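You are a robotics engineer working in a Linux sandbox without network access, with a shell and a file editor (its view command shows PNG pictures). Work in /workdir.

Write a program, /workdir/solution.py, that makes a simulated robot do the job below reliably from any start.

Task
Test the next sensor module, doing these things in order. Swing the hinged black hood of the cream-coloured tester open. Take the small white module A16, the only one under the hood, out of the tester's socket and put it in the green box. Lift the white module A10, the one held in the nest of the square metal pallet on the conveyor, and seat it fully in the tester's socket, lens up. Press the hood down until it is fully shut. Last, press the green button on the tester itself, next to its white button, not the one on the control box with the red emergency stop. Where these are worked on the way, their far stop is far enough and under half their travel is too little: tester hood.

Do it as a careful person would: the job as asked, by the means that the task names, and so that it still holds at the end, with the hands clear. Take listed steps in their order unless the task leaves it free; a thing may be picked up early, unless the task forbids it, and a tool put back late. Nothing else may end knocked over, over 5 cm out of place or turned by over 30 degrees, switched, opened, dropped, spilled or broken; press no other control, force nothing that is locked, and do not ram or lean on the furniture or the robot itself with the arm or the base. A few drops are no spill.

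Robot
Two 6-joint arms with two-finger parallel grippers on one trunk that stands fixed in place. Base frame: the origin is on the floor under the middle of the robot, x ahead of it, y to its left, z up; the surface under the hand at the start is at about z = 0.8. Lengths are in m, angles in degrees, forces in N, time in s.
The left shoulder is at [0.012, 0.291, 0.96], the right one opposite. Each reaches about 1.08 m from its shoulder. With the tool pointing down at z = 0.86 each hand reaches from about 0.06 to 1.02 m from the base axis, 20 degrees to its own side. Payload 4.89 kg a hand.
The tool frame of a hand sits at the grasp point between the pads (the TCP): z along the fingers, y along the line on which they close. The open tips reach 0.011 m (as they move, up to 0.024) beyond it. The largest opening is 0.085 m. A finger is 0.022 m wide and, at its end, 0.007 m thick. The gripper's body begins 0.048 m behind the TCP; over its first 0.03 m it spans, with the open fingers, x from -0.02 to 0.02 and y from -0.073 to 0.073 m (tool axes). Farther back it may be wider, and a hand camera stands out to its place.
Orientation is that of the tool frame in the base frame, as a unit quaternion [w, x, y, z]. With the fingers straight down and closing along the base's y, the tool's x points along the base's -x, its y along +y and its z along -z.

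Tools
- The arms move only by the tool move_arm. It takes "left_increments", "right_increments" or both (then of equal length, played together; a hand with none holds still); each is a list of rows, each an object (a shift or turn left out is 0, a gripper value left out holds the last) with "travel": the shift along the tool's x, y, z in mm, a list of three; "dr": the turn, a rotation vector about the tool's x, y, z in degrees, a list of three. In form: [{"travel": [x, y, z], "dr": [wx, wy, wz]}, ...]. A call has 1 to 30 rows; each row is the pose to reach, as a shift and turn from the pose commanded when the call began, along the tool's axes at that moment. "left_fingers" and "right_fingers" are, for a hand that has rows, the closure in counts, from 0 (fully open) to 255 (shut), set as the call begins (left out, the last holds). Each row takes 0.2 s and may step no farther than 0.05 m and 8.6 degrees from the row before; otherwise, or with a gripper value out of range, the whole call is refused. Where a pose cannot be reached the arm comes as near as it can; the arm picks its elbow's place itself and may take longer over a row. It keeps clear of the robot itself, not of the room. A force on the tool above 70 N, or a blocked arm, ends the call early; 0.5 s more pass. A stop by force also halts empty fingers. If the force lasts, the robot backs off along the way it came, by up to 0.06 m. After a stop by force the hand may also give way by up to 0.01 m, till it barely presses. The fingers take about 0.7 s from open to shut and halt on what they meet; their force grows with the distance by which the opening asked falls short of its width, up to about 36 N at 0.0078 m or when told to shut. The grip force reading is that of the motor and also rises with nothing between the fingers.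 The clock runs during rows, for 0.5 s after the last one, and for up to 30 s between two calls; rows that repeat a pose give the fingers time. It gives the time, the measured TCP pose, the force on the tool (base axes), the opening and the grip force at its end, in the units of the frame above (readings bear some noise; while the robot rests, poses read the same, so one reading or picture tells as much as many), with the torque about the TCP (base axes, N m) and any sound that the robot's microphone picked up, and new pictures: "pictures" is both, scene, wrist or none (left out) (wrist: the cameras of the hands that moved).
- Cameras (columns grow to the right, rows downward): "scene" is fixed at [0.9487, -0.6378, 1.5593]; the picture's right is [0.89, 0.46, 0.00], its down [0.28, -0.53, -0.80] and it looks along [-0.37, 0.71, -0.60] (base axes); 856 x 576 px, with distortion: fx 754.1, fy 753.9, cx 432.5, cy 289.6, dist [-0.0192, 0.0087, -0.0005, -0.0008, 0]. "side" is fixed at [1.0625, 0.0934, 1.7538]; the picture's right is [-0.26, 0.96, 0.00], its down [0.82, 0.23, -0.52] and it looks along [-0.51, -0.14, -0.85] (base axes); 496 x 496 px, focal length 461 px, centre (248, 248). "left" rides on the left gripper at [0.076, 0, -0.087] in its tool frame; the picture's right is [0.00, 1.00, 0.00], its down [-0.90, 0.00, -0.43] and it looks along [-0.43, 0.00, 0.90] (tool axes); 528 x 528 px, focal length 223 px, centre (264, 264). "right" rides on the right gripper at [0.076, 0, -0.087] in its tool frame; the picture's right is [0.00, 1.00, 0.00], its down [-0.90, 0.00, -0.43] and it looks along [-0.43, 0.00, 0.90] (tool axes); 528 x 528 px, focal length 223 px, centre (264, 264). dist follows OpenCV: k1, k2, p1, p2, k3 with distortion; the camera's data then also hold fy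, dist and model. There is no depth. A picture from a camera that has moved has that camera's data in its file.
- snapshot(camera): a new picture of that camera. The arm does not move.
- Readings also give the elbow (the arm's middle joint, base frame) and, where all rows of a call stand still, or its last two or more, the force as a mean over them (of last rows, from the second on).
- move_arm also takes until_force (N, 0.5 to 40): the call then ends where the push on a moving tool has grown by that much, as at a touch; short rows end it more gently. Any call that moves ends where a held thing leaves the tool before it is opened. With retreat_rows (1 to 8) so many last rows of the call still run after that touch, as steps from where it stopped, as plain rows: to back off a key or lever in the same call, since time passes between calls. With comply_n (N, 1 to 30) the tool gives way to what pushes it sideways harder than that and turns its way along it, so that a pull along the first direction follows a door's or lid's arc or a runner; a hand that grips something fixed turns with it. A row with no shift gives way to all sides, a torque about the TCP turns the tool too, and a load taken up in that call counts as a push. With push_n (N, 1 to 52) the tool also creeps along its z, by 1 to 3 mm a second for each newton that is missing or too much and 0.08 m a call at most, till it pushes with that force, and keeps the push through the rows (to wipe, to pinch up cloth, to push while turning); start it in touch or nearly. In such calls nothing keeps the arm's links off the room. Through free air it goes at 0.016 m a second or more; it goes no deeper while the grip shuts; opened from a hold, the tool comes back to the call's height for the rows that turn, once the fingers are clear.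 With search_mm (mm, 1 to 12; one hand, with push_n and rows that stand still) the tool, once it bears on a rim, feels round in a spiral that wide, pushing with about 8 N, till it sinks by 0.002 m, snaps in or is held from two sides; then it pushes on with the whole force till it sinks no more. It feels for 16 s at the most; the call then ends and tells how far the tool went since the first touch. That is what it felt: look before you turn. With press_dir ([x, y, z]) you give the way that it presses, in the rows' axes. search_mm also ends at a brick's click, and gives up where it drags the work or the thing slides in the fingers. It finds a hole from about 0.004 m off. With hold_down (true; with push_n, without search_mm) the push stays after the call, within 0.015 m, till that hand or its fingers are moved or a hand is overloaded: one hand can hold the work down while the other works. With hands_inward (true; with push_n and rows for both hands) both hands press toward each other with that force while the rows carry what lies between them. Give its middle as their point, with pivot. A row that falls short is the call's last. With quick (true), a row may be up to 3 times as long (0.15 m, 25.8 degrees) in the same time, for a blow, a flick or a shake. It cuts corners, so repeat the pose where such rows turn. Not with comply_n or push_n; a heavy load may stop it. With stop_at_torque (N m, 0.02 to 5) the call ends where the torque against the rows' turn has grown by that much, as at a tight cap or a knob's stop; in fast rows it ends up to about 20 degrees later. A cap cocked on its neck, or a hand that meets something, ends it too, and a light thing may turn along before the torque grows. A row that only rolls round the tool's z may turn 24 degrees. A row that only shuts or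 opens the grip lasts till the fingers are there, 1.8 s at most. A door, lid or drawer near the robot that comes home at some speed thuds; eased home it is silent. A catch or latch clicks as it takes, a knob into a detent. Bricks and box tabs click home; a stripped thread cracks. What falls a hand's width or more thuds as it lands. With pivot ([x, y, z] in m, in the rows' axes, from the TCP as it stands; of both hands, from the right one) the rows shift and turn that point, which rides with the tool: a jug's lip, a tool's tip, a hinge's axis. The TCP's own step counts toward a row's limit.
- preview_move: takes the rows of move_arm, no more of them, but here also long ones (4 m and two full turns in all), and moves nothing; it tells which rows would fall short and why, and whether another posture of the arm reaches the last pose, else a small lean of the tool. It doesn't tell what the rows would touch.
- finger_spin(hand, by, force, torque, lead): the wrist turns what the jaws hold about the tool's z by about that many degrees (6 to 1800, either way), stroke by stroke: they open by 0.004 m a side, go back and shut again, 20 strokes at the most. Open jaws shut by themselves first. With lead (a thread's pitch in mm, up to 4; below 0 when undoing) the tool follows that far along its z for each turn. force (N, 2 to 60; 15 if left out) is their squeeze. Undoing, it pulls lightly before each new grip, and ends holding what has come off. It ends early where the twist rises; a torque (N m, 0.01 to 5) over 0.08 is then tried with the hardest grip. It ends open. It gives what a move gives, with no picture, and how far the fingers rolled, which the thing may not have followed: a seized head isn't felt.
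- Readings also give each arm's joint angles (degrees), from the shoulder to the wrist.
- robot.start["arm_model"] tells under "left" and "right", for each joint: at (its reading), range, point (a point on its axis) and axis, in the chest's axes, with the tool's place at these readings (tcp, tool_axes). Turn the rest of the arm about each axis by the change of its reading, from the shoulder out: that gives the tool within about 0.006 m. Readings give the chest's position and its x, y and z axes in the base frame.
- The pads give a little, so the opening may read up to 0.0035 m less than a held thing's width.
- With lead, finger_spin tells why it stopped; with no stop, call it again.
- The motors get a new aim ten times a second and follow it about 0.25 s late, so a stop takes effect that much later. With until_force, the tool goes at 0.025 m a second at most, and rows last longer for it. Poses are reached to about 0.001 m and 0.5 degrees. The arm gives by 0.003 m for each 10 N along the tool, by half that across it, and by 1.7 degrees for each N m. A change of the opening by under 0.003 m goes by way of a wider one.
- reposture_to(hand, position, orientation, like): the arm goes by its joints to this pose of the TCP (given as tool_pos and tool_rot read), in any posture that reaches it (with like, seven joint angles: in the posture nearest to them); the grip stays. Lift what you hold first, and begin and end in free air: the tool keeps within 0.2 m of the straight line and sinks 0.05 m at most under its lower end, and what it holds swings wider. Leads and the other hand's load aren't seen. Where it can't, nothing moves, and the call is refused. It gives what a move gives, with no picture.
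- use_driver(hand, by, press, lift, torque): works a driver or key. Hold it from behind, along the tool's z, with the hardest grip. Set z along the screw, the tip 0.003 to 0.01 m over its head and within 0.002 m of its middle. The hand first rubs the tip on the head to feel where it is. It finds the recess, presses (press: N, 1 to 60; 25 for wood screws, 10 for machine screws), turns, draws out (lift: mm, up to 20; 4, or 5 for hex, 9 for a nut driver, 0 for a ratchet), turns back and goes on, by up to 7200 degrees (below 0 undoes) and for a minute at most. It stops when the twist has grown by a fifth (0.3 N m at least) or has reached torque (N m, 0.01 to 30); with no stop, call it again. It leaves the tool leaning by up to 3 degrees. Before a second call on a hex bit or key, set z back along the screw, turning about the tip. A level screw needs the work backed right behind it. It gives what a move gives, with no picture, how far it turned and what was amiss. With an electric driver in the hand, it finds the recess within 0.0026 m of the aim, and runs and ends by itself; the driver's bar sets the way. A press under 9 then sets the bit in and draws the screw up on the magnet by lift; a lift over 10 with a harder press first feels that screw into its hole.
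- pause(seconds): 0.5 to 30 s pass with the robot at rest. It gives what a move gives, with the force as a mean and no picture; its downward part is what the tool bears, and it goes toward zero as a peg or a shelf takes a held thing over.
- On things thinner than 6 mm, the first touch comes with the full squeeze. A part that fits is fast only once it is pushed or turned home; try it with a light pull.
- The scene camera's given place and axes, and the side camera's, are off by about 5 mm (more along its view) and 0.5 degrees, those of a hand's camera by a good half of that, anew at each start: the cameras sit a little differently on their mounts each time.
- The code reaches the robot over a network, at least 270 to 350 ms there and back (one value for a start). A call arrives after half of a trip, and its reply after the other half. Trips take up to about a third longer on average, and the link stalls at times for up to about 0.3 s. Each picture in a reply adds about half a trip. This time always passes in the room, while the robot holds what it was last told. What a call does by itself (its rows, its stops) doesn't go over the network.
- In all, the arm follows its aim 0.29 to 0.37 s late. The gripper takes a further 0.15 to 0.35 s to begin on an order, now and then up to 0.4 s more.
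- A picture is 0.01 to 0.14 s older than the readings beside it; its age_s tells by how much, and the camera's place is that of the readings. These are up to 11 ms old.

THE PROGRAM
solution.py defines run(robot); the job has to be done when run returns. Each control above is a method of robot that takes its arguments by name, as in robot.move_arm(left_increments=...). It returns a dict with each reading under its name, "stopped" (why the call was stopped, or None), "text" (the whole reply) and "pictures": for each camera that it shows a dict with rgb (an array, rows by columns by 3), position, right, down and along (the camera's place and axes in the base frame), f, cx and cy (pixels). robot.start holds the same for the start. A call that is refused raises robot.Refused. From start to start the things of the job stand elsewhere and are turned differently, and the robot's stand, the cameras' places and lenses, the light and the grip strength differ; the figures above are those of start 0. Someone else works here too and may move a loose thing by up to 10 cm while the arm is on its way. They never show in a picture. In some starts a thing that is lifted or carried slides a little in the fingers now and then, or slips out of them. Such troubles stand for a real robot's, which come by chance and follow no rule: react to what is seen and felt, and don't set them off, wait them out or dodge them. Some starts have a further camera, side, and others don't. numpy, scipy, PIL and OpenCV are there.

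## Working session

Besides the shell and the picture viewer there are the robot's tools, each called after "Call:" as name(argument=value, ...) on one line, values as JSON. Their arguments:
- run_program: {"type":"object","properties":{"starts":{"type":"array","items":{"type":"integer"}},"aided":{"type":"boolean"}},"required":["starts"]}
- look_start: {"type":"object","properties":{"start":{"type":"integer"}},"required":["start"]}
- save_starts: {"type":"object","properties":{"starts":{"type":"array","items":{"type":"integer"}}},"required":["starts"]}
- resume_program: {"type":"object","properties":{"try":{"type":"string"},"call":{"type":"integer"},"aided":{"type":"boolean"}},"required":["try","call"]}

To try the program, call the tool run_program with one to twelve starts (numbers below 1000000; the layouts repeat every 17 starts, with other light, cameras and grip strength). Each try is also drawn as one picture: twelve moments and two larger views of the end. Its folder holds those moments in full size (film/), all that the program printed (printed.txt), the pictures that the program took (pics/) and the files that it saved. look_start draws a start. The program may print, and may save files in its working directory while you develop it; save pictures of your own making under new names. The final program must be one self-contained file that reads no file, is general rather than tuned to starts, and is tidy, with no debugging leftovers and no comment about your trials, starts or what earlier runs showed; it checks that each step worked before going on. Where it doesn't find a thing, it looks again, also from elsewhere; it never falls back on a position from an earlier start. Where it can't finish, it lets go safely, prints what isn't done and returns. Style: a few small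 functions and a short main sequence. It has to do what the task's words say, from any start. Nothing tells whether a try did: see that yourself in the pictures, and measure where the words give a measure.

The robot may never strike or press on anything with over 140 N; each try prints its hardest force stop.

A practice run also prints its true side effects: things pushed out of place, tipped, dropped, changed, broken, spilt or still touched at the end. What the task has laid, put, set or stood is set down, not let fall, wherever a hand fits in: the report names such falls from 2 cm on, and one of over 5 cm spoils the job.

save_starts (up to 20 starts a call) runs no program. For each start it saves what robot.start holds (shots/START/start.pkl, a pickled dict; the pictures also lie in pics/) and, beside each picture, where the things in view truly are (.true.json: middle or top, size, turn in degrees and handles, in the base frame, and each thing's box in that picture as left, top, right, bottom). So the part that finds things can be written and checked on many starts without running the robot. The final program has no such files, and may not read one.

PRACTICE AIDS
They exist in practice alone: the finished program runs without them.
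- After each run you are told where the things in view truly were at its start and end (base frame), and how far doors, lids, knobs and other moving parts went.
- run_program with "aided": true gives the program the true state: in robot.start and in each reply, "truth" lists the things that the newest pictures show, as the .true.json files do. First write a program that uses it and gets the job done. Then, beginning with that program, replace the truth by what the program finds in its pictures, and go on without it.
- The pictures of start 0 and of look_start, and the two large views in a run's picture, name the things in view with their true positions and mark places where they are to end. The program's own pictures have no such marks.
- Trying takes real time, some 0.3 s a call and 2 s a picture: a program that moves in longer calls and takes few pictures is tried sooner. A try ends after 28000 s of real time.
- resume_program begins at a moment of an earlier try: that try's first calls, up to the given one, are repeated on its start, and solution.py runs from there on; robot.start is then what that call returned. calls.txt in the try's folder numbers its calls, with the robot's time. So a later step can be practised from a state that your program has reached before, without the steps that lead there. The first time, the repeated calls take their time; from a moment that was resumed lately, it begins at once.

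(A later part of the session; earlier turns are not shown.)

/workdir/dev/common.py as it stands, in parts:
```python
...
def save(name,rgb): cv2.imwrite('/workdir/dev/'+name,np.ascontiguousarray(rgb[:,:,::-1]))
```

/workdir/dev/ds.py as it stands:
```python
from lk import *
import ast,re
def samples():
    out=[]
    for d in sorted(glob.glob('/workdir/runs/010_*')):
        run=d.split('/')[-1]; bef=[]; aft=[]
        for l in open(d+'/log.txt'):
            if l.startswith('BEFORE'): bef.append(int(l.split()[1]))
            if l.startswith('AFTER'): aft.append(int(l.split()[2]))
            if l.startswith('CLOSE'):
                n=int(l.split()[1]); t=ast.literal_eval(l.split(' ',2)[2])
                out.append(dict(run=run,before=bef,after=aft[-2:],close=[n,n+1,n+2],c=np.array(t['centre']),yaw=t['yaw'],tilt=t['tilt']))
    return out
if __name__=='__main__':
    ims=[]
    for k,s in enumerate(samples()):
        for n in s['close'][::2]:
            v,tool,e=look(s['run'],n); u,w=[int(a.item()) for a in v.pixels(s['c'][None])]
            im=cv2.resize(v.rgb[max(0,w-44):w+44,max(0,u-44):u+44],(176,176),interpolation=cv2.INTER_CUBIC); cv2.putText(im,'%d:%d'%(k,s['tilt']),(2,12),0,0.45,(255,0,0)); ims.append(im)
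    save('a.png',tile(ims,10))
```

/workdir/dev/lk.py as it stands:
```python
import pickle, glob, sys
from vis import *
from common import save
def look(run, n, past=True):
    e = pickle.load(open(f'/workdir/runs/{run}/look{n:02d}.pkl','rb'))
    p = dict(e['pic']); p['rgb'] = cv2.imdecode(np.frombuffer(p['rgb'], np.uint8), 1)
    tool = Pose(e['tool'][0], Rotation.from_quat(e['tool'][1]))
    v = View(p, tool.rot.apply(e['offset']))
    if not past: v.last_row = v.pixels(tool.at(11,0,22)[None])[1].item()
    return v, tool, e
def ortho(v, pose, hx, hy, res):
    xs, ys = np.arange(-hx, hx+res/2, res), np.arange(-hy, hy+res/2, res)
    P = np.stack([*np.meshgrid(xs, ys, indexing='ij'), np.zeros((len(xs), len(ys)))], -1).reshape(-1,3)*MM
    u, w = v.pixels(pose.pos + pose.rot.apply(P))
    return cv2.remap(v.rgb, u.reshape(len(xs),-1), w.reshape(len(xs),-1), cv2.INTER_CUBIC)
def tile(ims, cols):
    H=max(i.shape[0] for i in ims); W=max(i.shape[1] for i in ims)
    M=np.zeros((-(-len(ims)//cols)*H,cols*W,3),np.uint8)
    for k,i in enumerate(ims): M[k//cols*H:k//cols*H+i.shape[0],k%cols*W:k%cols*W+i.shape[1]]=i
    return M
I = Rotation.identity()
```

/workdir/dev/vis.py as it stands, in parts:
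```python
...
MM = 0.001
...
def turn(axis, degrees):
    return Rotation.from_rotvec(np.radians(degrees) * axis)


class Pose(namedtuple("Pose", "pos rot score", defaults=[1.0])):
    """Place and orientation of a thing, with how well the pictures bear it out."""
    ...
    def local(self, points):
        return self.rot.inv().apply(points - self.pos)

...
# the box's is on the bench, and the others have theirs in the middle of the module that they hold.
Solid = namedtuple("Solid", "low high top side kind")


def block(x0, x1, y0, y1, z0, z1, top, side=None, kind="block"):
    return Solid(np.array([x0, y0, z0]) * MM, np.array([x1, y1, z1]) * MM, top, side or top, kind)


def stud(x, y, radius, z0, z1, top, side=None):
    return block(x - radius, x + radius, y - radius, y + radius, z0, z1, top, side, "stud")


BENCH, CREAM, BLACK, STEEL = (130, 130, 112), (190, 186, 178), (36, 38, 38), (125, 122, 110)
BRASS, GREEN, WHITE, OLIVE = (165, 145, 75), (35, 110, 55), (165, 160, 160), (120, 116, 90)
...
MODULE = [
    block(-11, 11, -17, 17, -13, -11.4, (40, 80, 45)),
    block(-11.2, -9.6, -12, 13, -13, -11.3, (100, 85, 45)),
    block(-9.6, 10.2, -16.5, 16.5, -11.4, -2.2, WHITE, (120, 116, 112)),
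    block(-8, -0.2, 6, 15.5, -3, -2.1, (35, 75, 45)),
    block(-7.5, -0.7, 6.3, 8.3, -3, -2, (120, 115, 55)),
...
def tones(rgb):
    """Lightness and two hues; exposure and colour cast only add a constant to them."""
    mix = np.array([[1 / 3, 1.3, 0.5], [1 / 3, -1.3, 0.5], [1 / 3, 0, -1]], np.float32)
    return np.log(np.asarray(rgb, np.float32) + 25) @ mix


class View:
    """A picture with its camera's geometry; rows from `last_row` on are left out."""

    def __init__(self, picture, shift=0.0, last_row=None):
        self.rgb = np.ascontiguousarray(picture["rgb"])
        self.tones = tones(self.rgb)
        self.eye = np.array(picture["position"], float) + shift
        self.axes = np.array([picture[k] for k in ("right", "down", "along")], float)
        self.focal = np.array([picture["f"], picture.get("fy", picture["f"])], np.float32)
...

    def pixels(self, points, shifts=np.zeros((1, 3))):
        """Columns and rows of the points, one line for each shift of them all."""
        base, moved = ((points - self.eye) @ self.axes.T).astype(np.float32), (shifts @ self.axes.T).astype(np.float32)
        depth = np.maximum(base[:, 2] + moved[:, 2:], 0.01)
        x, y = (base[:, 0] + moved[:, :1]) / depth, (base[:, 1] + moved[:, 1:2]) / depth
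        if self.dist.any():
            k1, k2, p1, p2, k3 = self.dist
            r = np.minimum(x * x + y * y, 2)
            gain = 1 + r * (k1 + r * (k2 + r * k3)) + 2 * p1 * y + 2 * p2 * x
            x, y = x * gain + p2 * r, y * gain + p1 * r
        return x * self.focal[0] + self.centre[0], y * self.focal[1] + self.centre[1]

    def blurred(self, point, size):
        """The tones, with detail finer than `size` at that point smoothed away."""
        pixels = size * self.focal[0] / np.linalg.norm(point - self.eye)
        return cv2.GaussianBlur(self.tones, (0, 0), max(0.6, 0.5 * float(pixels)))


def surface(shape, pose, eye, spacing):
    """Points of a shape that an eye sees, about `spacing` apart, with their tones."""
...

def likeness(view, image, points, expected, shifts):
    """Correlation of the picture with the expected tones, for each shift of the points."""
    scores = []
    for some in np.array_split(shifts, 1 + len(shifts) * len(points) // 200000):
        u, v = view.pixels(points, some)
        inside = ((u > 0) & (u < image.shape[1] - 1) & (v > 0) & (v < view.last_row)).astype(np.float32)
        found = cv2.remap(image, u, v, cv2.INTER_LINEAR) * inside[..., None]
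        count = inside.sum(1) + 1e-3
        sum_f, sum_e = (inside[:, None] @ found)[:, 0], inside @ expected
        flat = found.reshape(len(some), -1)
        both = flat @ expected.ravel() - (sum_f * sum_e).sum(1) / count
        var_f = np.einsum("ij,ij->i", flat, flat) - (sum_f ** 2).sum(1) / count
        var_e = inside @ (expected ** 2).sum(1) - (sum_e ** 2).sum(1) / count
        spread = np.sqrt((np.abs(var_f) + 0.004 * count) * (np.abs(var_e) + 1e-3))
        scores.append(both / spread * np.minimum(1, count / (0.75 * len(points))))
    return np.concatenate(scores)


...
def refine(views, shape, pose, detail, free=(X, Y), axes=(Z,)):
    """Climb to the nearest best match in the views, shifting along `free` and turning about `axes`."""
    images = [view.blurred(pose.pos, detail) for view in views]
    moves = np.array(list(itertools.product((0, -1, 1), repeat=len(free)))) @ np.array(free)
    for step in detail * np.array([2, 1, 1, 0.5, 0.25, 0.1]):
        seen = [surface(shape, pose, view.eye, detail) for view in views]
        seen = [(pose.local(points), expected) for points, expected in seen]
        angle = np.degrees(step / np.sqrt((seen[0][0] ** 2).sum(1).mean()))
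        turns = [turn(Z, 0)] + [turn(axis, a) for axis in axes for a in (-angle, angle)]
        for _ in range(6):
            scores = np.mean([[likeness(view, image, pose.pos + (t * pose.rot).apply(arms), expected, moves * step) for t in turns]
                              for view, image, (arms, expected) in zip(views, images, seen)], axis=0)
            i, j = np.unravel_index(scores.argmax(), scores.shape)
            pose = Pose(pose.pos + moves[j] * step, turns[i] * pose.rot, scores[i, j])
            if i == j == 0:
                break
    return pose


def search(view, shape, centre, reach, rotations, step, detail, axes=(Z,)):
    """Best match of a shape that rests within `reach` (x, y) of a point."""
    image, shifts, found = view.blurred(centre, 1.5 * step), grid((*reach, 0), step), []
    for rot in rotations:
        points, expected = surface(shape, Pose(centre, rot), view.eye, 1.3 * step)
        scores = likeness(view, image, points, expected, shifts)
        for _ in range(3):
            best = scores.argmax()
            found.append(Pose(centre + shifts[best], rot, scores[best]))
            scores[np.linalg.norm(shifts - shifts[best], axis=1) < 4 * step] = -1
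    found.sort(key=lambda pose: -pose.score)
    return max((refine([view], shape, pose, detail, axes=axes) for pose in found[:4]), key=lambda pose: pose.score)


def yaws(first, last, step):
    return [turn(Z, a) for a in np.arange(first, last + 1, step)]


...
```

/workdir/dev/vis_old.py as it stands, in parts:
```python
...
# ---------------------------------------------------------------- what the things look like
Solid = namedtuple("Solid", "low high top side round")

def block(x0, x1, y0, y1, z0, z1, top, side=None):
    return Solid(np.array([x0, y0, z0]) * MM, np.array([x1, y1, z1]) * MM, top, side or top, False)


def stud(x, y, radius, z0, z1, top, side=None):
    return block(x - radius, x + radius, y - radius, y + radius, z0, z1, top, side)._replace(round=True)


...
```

View /workdir/dev/a.png

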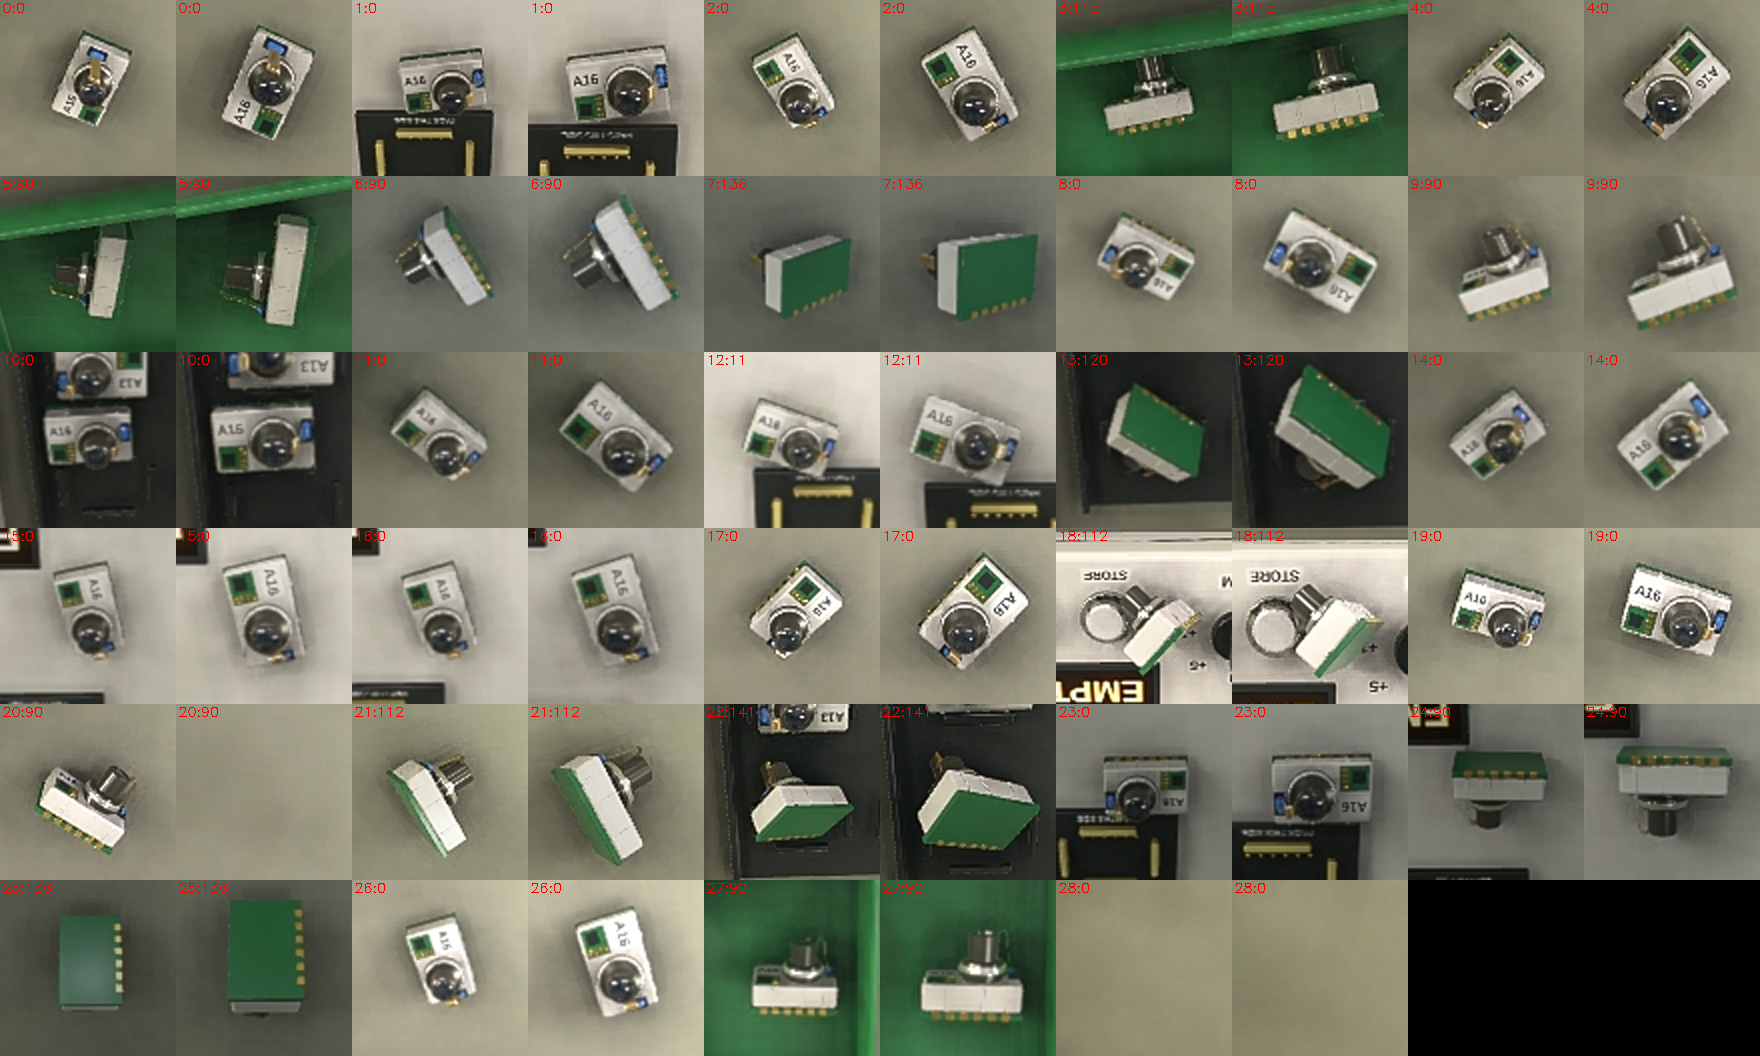

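```bash
cd /workdir/dev; python3 - <<'E'
s=open('vis.py').read()
a=s.index('class View:'); b=s.index('def likeness(')
new='''def render(shape, pose, eye, across, spacing):
    """What an eye sees of a shape, on a square raster along `across`: points, colours and coverage."""
    eye, across, upward = pose.local(eye), pose.rot.inv().apply(across), np.abs(pose.rot.inv().apply(Z)).argmax()
    low, high = np.min([s.low for s in shape], 0), np.max([s.high for s in shape], 0)
    ticks = np.arange(-1, 1, spacing / (0.6 * np.linalg.norm(high - low))) * 0.6 * np.linalg.norm(high - low)
    rays = (low + high) / 2 - eye + np.stack(np.meshgrid(ticks, ticks), -1) @ across + 1e-9
    depth, colour = np.full(rays.shape[:2], np.inf), np.zeros_like(rays)
    for solid in shape:
        ends = (np.array([solid.low, solid.high]) - eye)[:, None, None] / rays
        near, far = ends.min(0), ends.max(0)
        if solid.round:
            off, a = (eye - (solid.low + solid.high) / 2)[:2], (rays[..., :2] ** 2).sum(2)
            b = rays[..., :2] @ off / a
            half = np.sqrt(np.maximum(b * b - (off @ off - ((solid.high - solid.low)[0] / 2) ** 2) / a, 0))
            near[..., :2], far[..., :2] = (-b - half)[..., None], (-b + half)[..., None]
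        meet = near.max(2)
        hit = (meet < far.min(2)) & (meet < depth)
        depth[hit] = meet[hit]
        colour[hit] = np.where((near[hit].argmax(1) == upward)[:, None], solid.top, solid.side)
    covered = np.isfinite(depth)
    points = (eye + rays * np.where(covered, depth, 1)[..., None]) @ pose.rot.as_matrix().T + pose.pos
    return points, colour, covered


def edges(image, blur):
    """How the tones change across each pixel, and the direction of that change whatever its sign."""
    smooth = cv2.GaussianBlur(image, (0, 0), blur)
    u, v = (blur * np.gradient(smooth, axis=axis) for axis in (1, 0))
    power = (u * u + v * v).sum(2, keepdims=True) + EPS ** 2
    return np.dstack([u / np.sqrt(power), v / np.sqrt(power), ((u * u - v * v) / power).sum(2), (2 * u * v / power).sum(2)])
EPS = 0.07

class View:
    """A picture with its camera's geometry, in which shapes are matched by their tones."""

    def __init__(self, picture, shift=0.0):
        self.tones = tones(picture["rgb"])
        self.eye = np.array(picture["position"], float) + shift
        self.axes = np.array([picture[k] for k in ("right", "down", "along")], float)
        self.focal = np.array([picture["f"], picture.get("fy", picture["f"])], np.float32)
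        self.centre = np.array([picture["cx"], picture["cy"]], np.float32) - 0.5
        self.dist = np.array(picture.get("dist", np.zeros(5)), np.float32)
        self.last_row = len(self.tones) - 1

'''+s[s.index('    def pixels(self'):s.index('    def blurred(')]+'''    def image(self, point, detail):
        """The tones, with anything finer than `detail` at that point smoothed away."""
        pixels = detail * self.focal[0] / np.linalg.norm(point - self.eye)
        return cv2.GaussianBlur(self.tones, (0, 0), max(0.6, 0.5 * float(pixels)))

    def template(self, shape, pose, detail):
        """Points on a shape, about `detail` apart, and what the image should hold at each."""
        sight = pose.pos - self.eye
        across = turn(sight / np.linalg.norm(sight), 20).apply(np.linalg.svd(sight[None])[2][1:])
        points, colour, covered = render(shape, pose, self.eye, across, detail)
        return points[covered], tones(colour[covered])


class EdgeView(View):
    """A picture in which shapes are matched by their edges, whatever lies behind them."""

    def image(self, point, detail):
        return edges(self.tones, float(BL * detail * self.focal[0] / ((point - self.eye) @ self.axes[2])))

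    def template(self, shape, pose, detail):
        points, colour, covered = render(shape, pose, self.eye, self.axes[:2], detail / 2)
        expected = np.mean([edges(tones(np.where(covered[..., None], colour, behind)), 2 * BL)
                            for behind in (BLACK, BENCH, CREAM, GREEN)], axis=0)
        near = cv2.dilate(covered.astype(np.uint8), np.ones((5, 5)))[::2, ::2] > 0
        return points[::2, ::2][near], expected[::2, ::2][near]
BL = 0.7

'''
s=s[:a]+new+s[b:]
s=s.replace('Solid = namedtuple("Solid", "low high top side kind")','Solid = namedtuple("Solid", "low high top side round")')
s=s.replace('side=None, kind="block"):','side=None):').replace('top, side or top, kind)','top, side or top, False)').replace('top, side, "stud")','top, side)._replace(round=True)')
s=s.replace('view.blurred(pose.pos, detail)','view.image(pose.pos, detail)').replace('surface(shape, pose, view.eye, detail)','view.template(shape, pose, detail)')
s=s.replace('view.blurred(centre, 1.5 * step)','view.image(centre, 1.4 * step)').replace('surface(shape, Pose(centre, rot), view.eye, 1.3 * step)','view.template(shape, Pose(centre, rot), 1.4 * step)')
s=s.replace('(40, 80, 45)),','(35, 90, 48)),')
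open('vis.py','w').write(s)
s=open('lk.py').read()
s=s.replace("def look(run, n, past=True):","def look(run, n, past=True, kind=View):").replace("v = View(p, tool.rot.apply(e['offset']))","v = kind(p, tool.rot.apply(e['offset'])); v.rgb = p['rgb']")
s+='''
def overlay(v,shape,pose,half=44,size=176,text=''):
    u,w=[int(a.item()) for a in v.pixels(pose.pos[None])]; sc=size/(2*half)
    big=cv2.copyMakeBorder(v.rgb,200,200,200,200,0)
    im=cv2.resize(big[w+200-half:w+200+half,u+200-half:u+200+half],(size,size),interpolation=cv2.INTER_CUBIC)
    P,c,m=render(shape,pose,v.eye,v.axes[:2],0.00025)
    e=cv2.Canny(c.astype(np.uint8),60,120)>0
    x,y=v.pixels(P[e]); x=((x[0]+.5-u+half)*sc).astype(int); y=((y[0]+.5-w+half)*sc).astype(int); k=(x>=0)&(x<size)&(y>=0)&(y<size)
    im[y[k],x[k]]=(255,0,0); cv2.putText(im,text,(2,12),0,0.42,(255,255,0)); return im
'''
open('lk.py','w').write(s)
E
cat > t13.py <<'E'
from ds import *
import time,vis
from multiprocessing import Pool
cv2.setNumThreads(1)
TILTS=[turn(Y,a) for a in (0,25,-25,100,-100)]+[turn(X,a) for a in (90,-90,136,-136)]
RESTS=[t*r for r in TILTS for t in yaws(0,340,20)]
def err(p,s):
    ax=p.rot.apply(Y); dy=(np.degrees(np.arctan2(ax[1],ax[0]))-s['yaw']+90)%180-90
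    return np.linalg.norm((p.pos-s['c'])[:2])/MM, dy, p.tilt-s['tilt']
def one(a):
    k,s,n=a; rng=np.random.default_rng(k+n)
    v,tool,e=look(s['run'],n,kind=EdgeView); g=s['c']+rng.uniform(-1,1,3)*(0.008,0.008,0.003)
    t0=time.time(); p=search(v,MODULE,g,(0.016,0.016),RESTS,0.0016,0.0009,(X,Y,Z)); d,dy,dt=err(p,s)
    ok=d<5 and abs(dy)<15 and abs(dt)<20
    return ok,p.score,overlay(v,MODULE,p,text='%d %s %.2f t%.0f/%d'%(k,'ok' if ok else 'BAD',p.score,p.tilt,s['tilt'])),time.time()-t0
if __name__=='__main__':
    S=samples(); R=Pool(2).map(one,[(k,s,n) for k,s in enumerate(S) for n in s['close'][:2]])
    print(sum(r[0] for r in R),len(R),np.mean([r[3] for r in R]))
    print('ok',np.sort([r[1] for r in R if r[0]]).round(2)); print('bad',np.sort([r[1] for r in R if not r[0]]).round(2))
    save('a.png',tile([r[2] for r in R],10))
E
OMP_NUM_THREADS=1 OPENBLAS_NUM_THREADS=1 python3 t13.py
```

```text
52 58 2.235847000418038
ok [0.44 0.45 0.47 0.47 0.5  0.5  0.5  0.52 0.52 0.53 0.53 0.55 0.55 0.55
 0.56 0.56 0.57 0.58 0.58 0.58 0.59 0.59 0.59 0.6  0.61 0.61 0.61 0.61
 0.61 0.61 0.62 0.63 0.63 0.63 0.64 0.64 0.64 0.64 0.64 0.65 0.65 0.65
 0.65 0.65 0.67 0.67 0.67 0.67 0.68 0.72 0.75 0.78]
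bad [0.1  0.16 0.45 0.45 0.53 0.6 ]
```

View /workdir/dev/a.png

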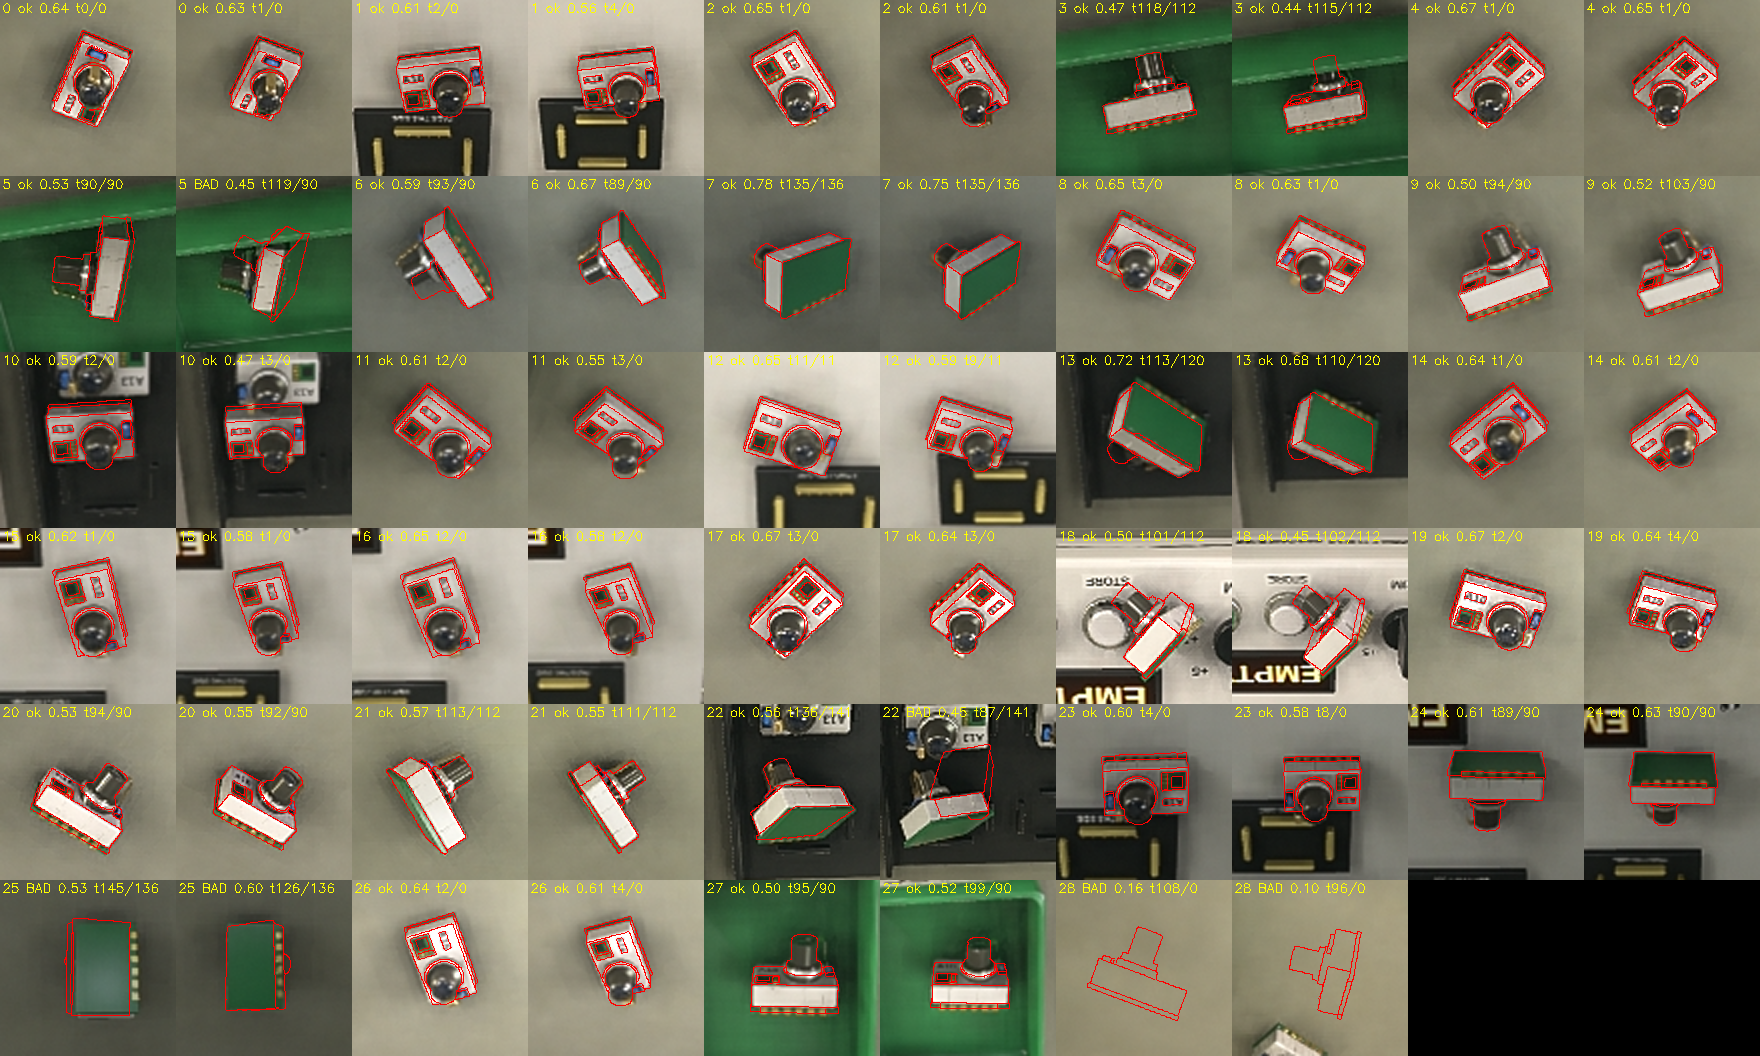

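```bash
cd /workdir/dev; cat > t14.py <<'E'
from t13 import *
S=samples(); ims=[]
for k,j in ((27,2),(24,2),(7,2),(9,2),(21,2),(0,2),(19,2),(13,2)):
    s=S[k]; v,tool,e=look(s['run'],s['close'][j],kind=EdgeView)
    p=search(v,MODULE,s['c'],(0.008,0.008),RESTS,0.0016,0.0007,(X,Y,Z))
    ims+=[overlay(v,MODULE,Pose(p.pos+[1,1,0]*np.array(0),p.rot),34,400,'%d %.2f'%(k,p.score))]
    u,w=[int(a.item()) for a in v.pixels(p.pos[None])]
    ims+=[cv2.resize(v.rgb[w-34:w+34,u-34:u+34],(400,400),interpolation=cv2.INTER_CUBIC)]
save('a.png',tile(ims,4))
E
python3 t14.py
```

```text
(no output)
```

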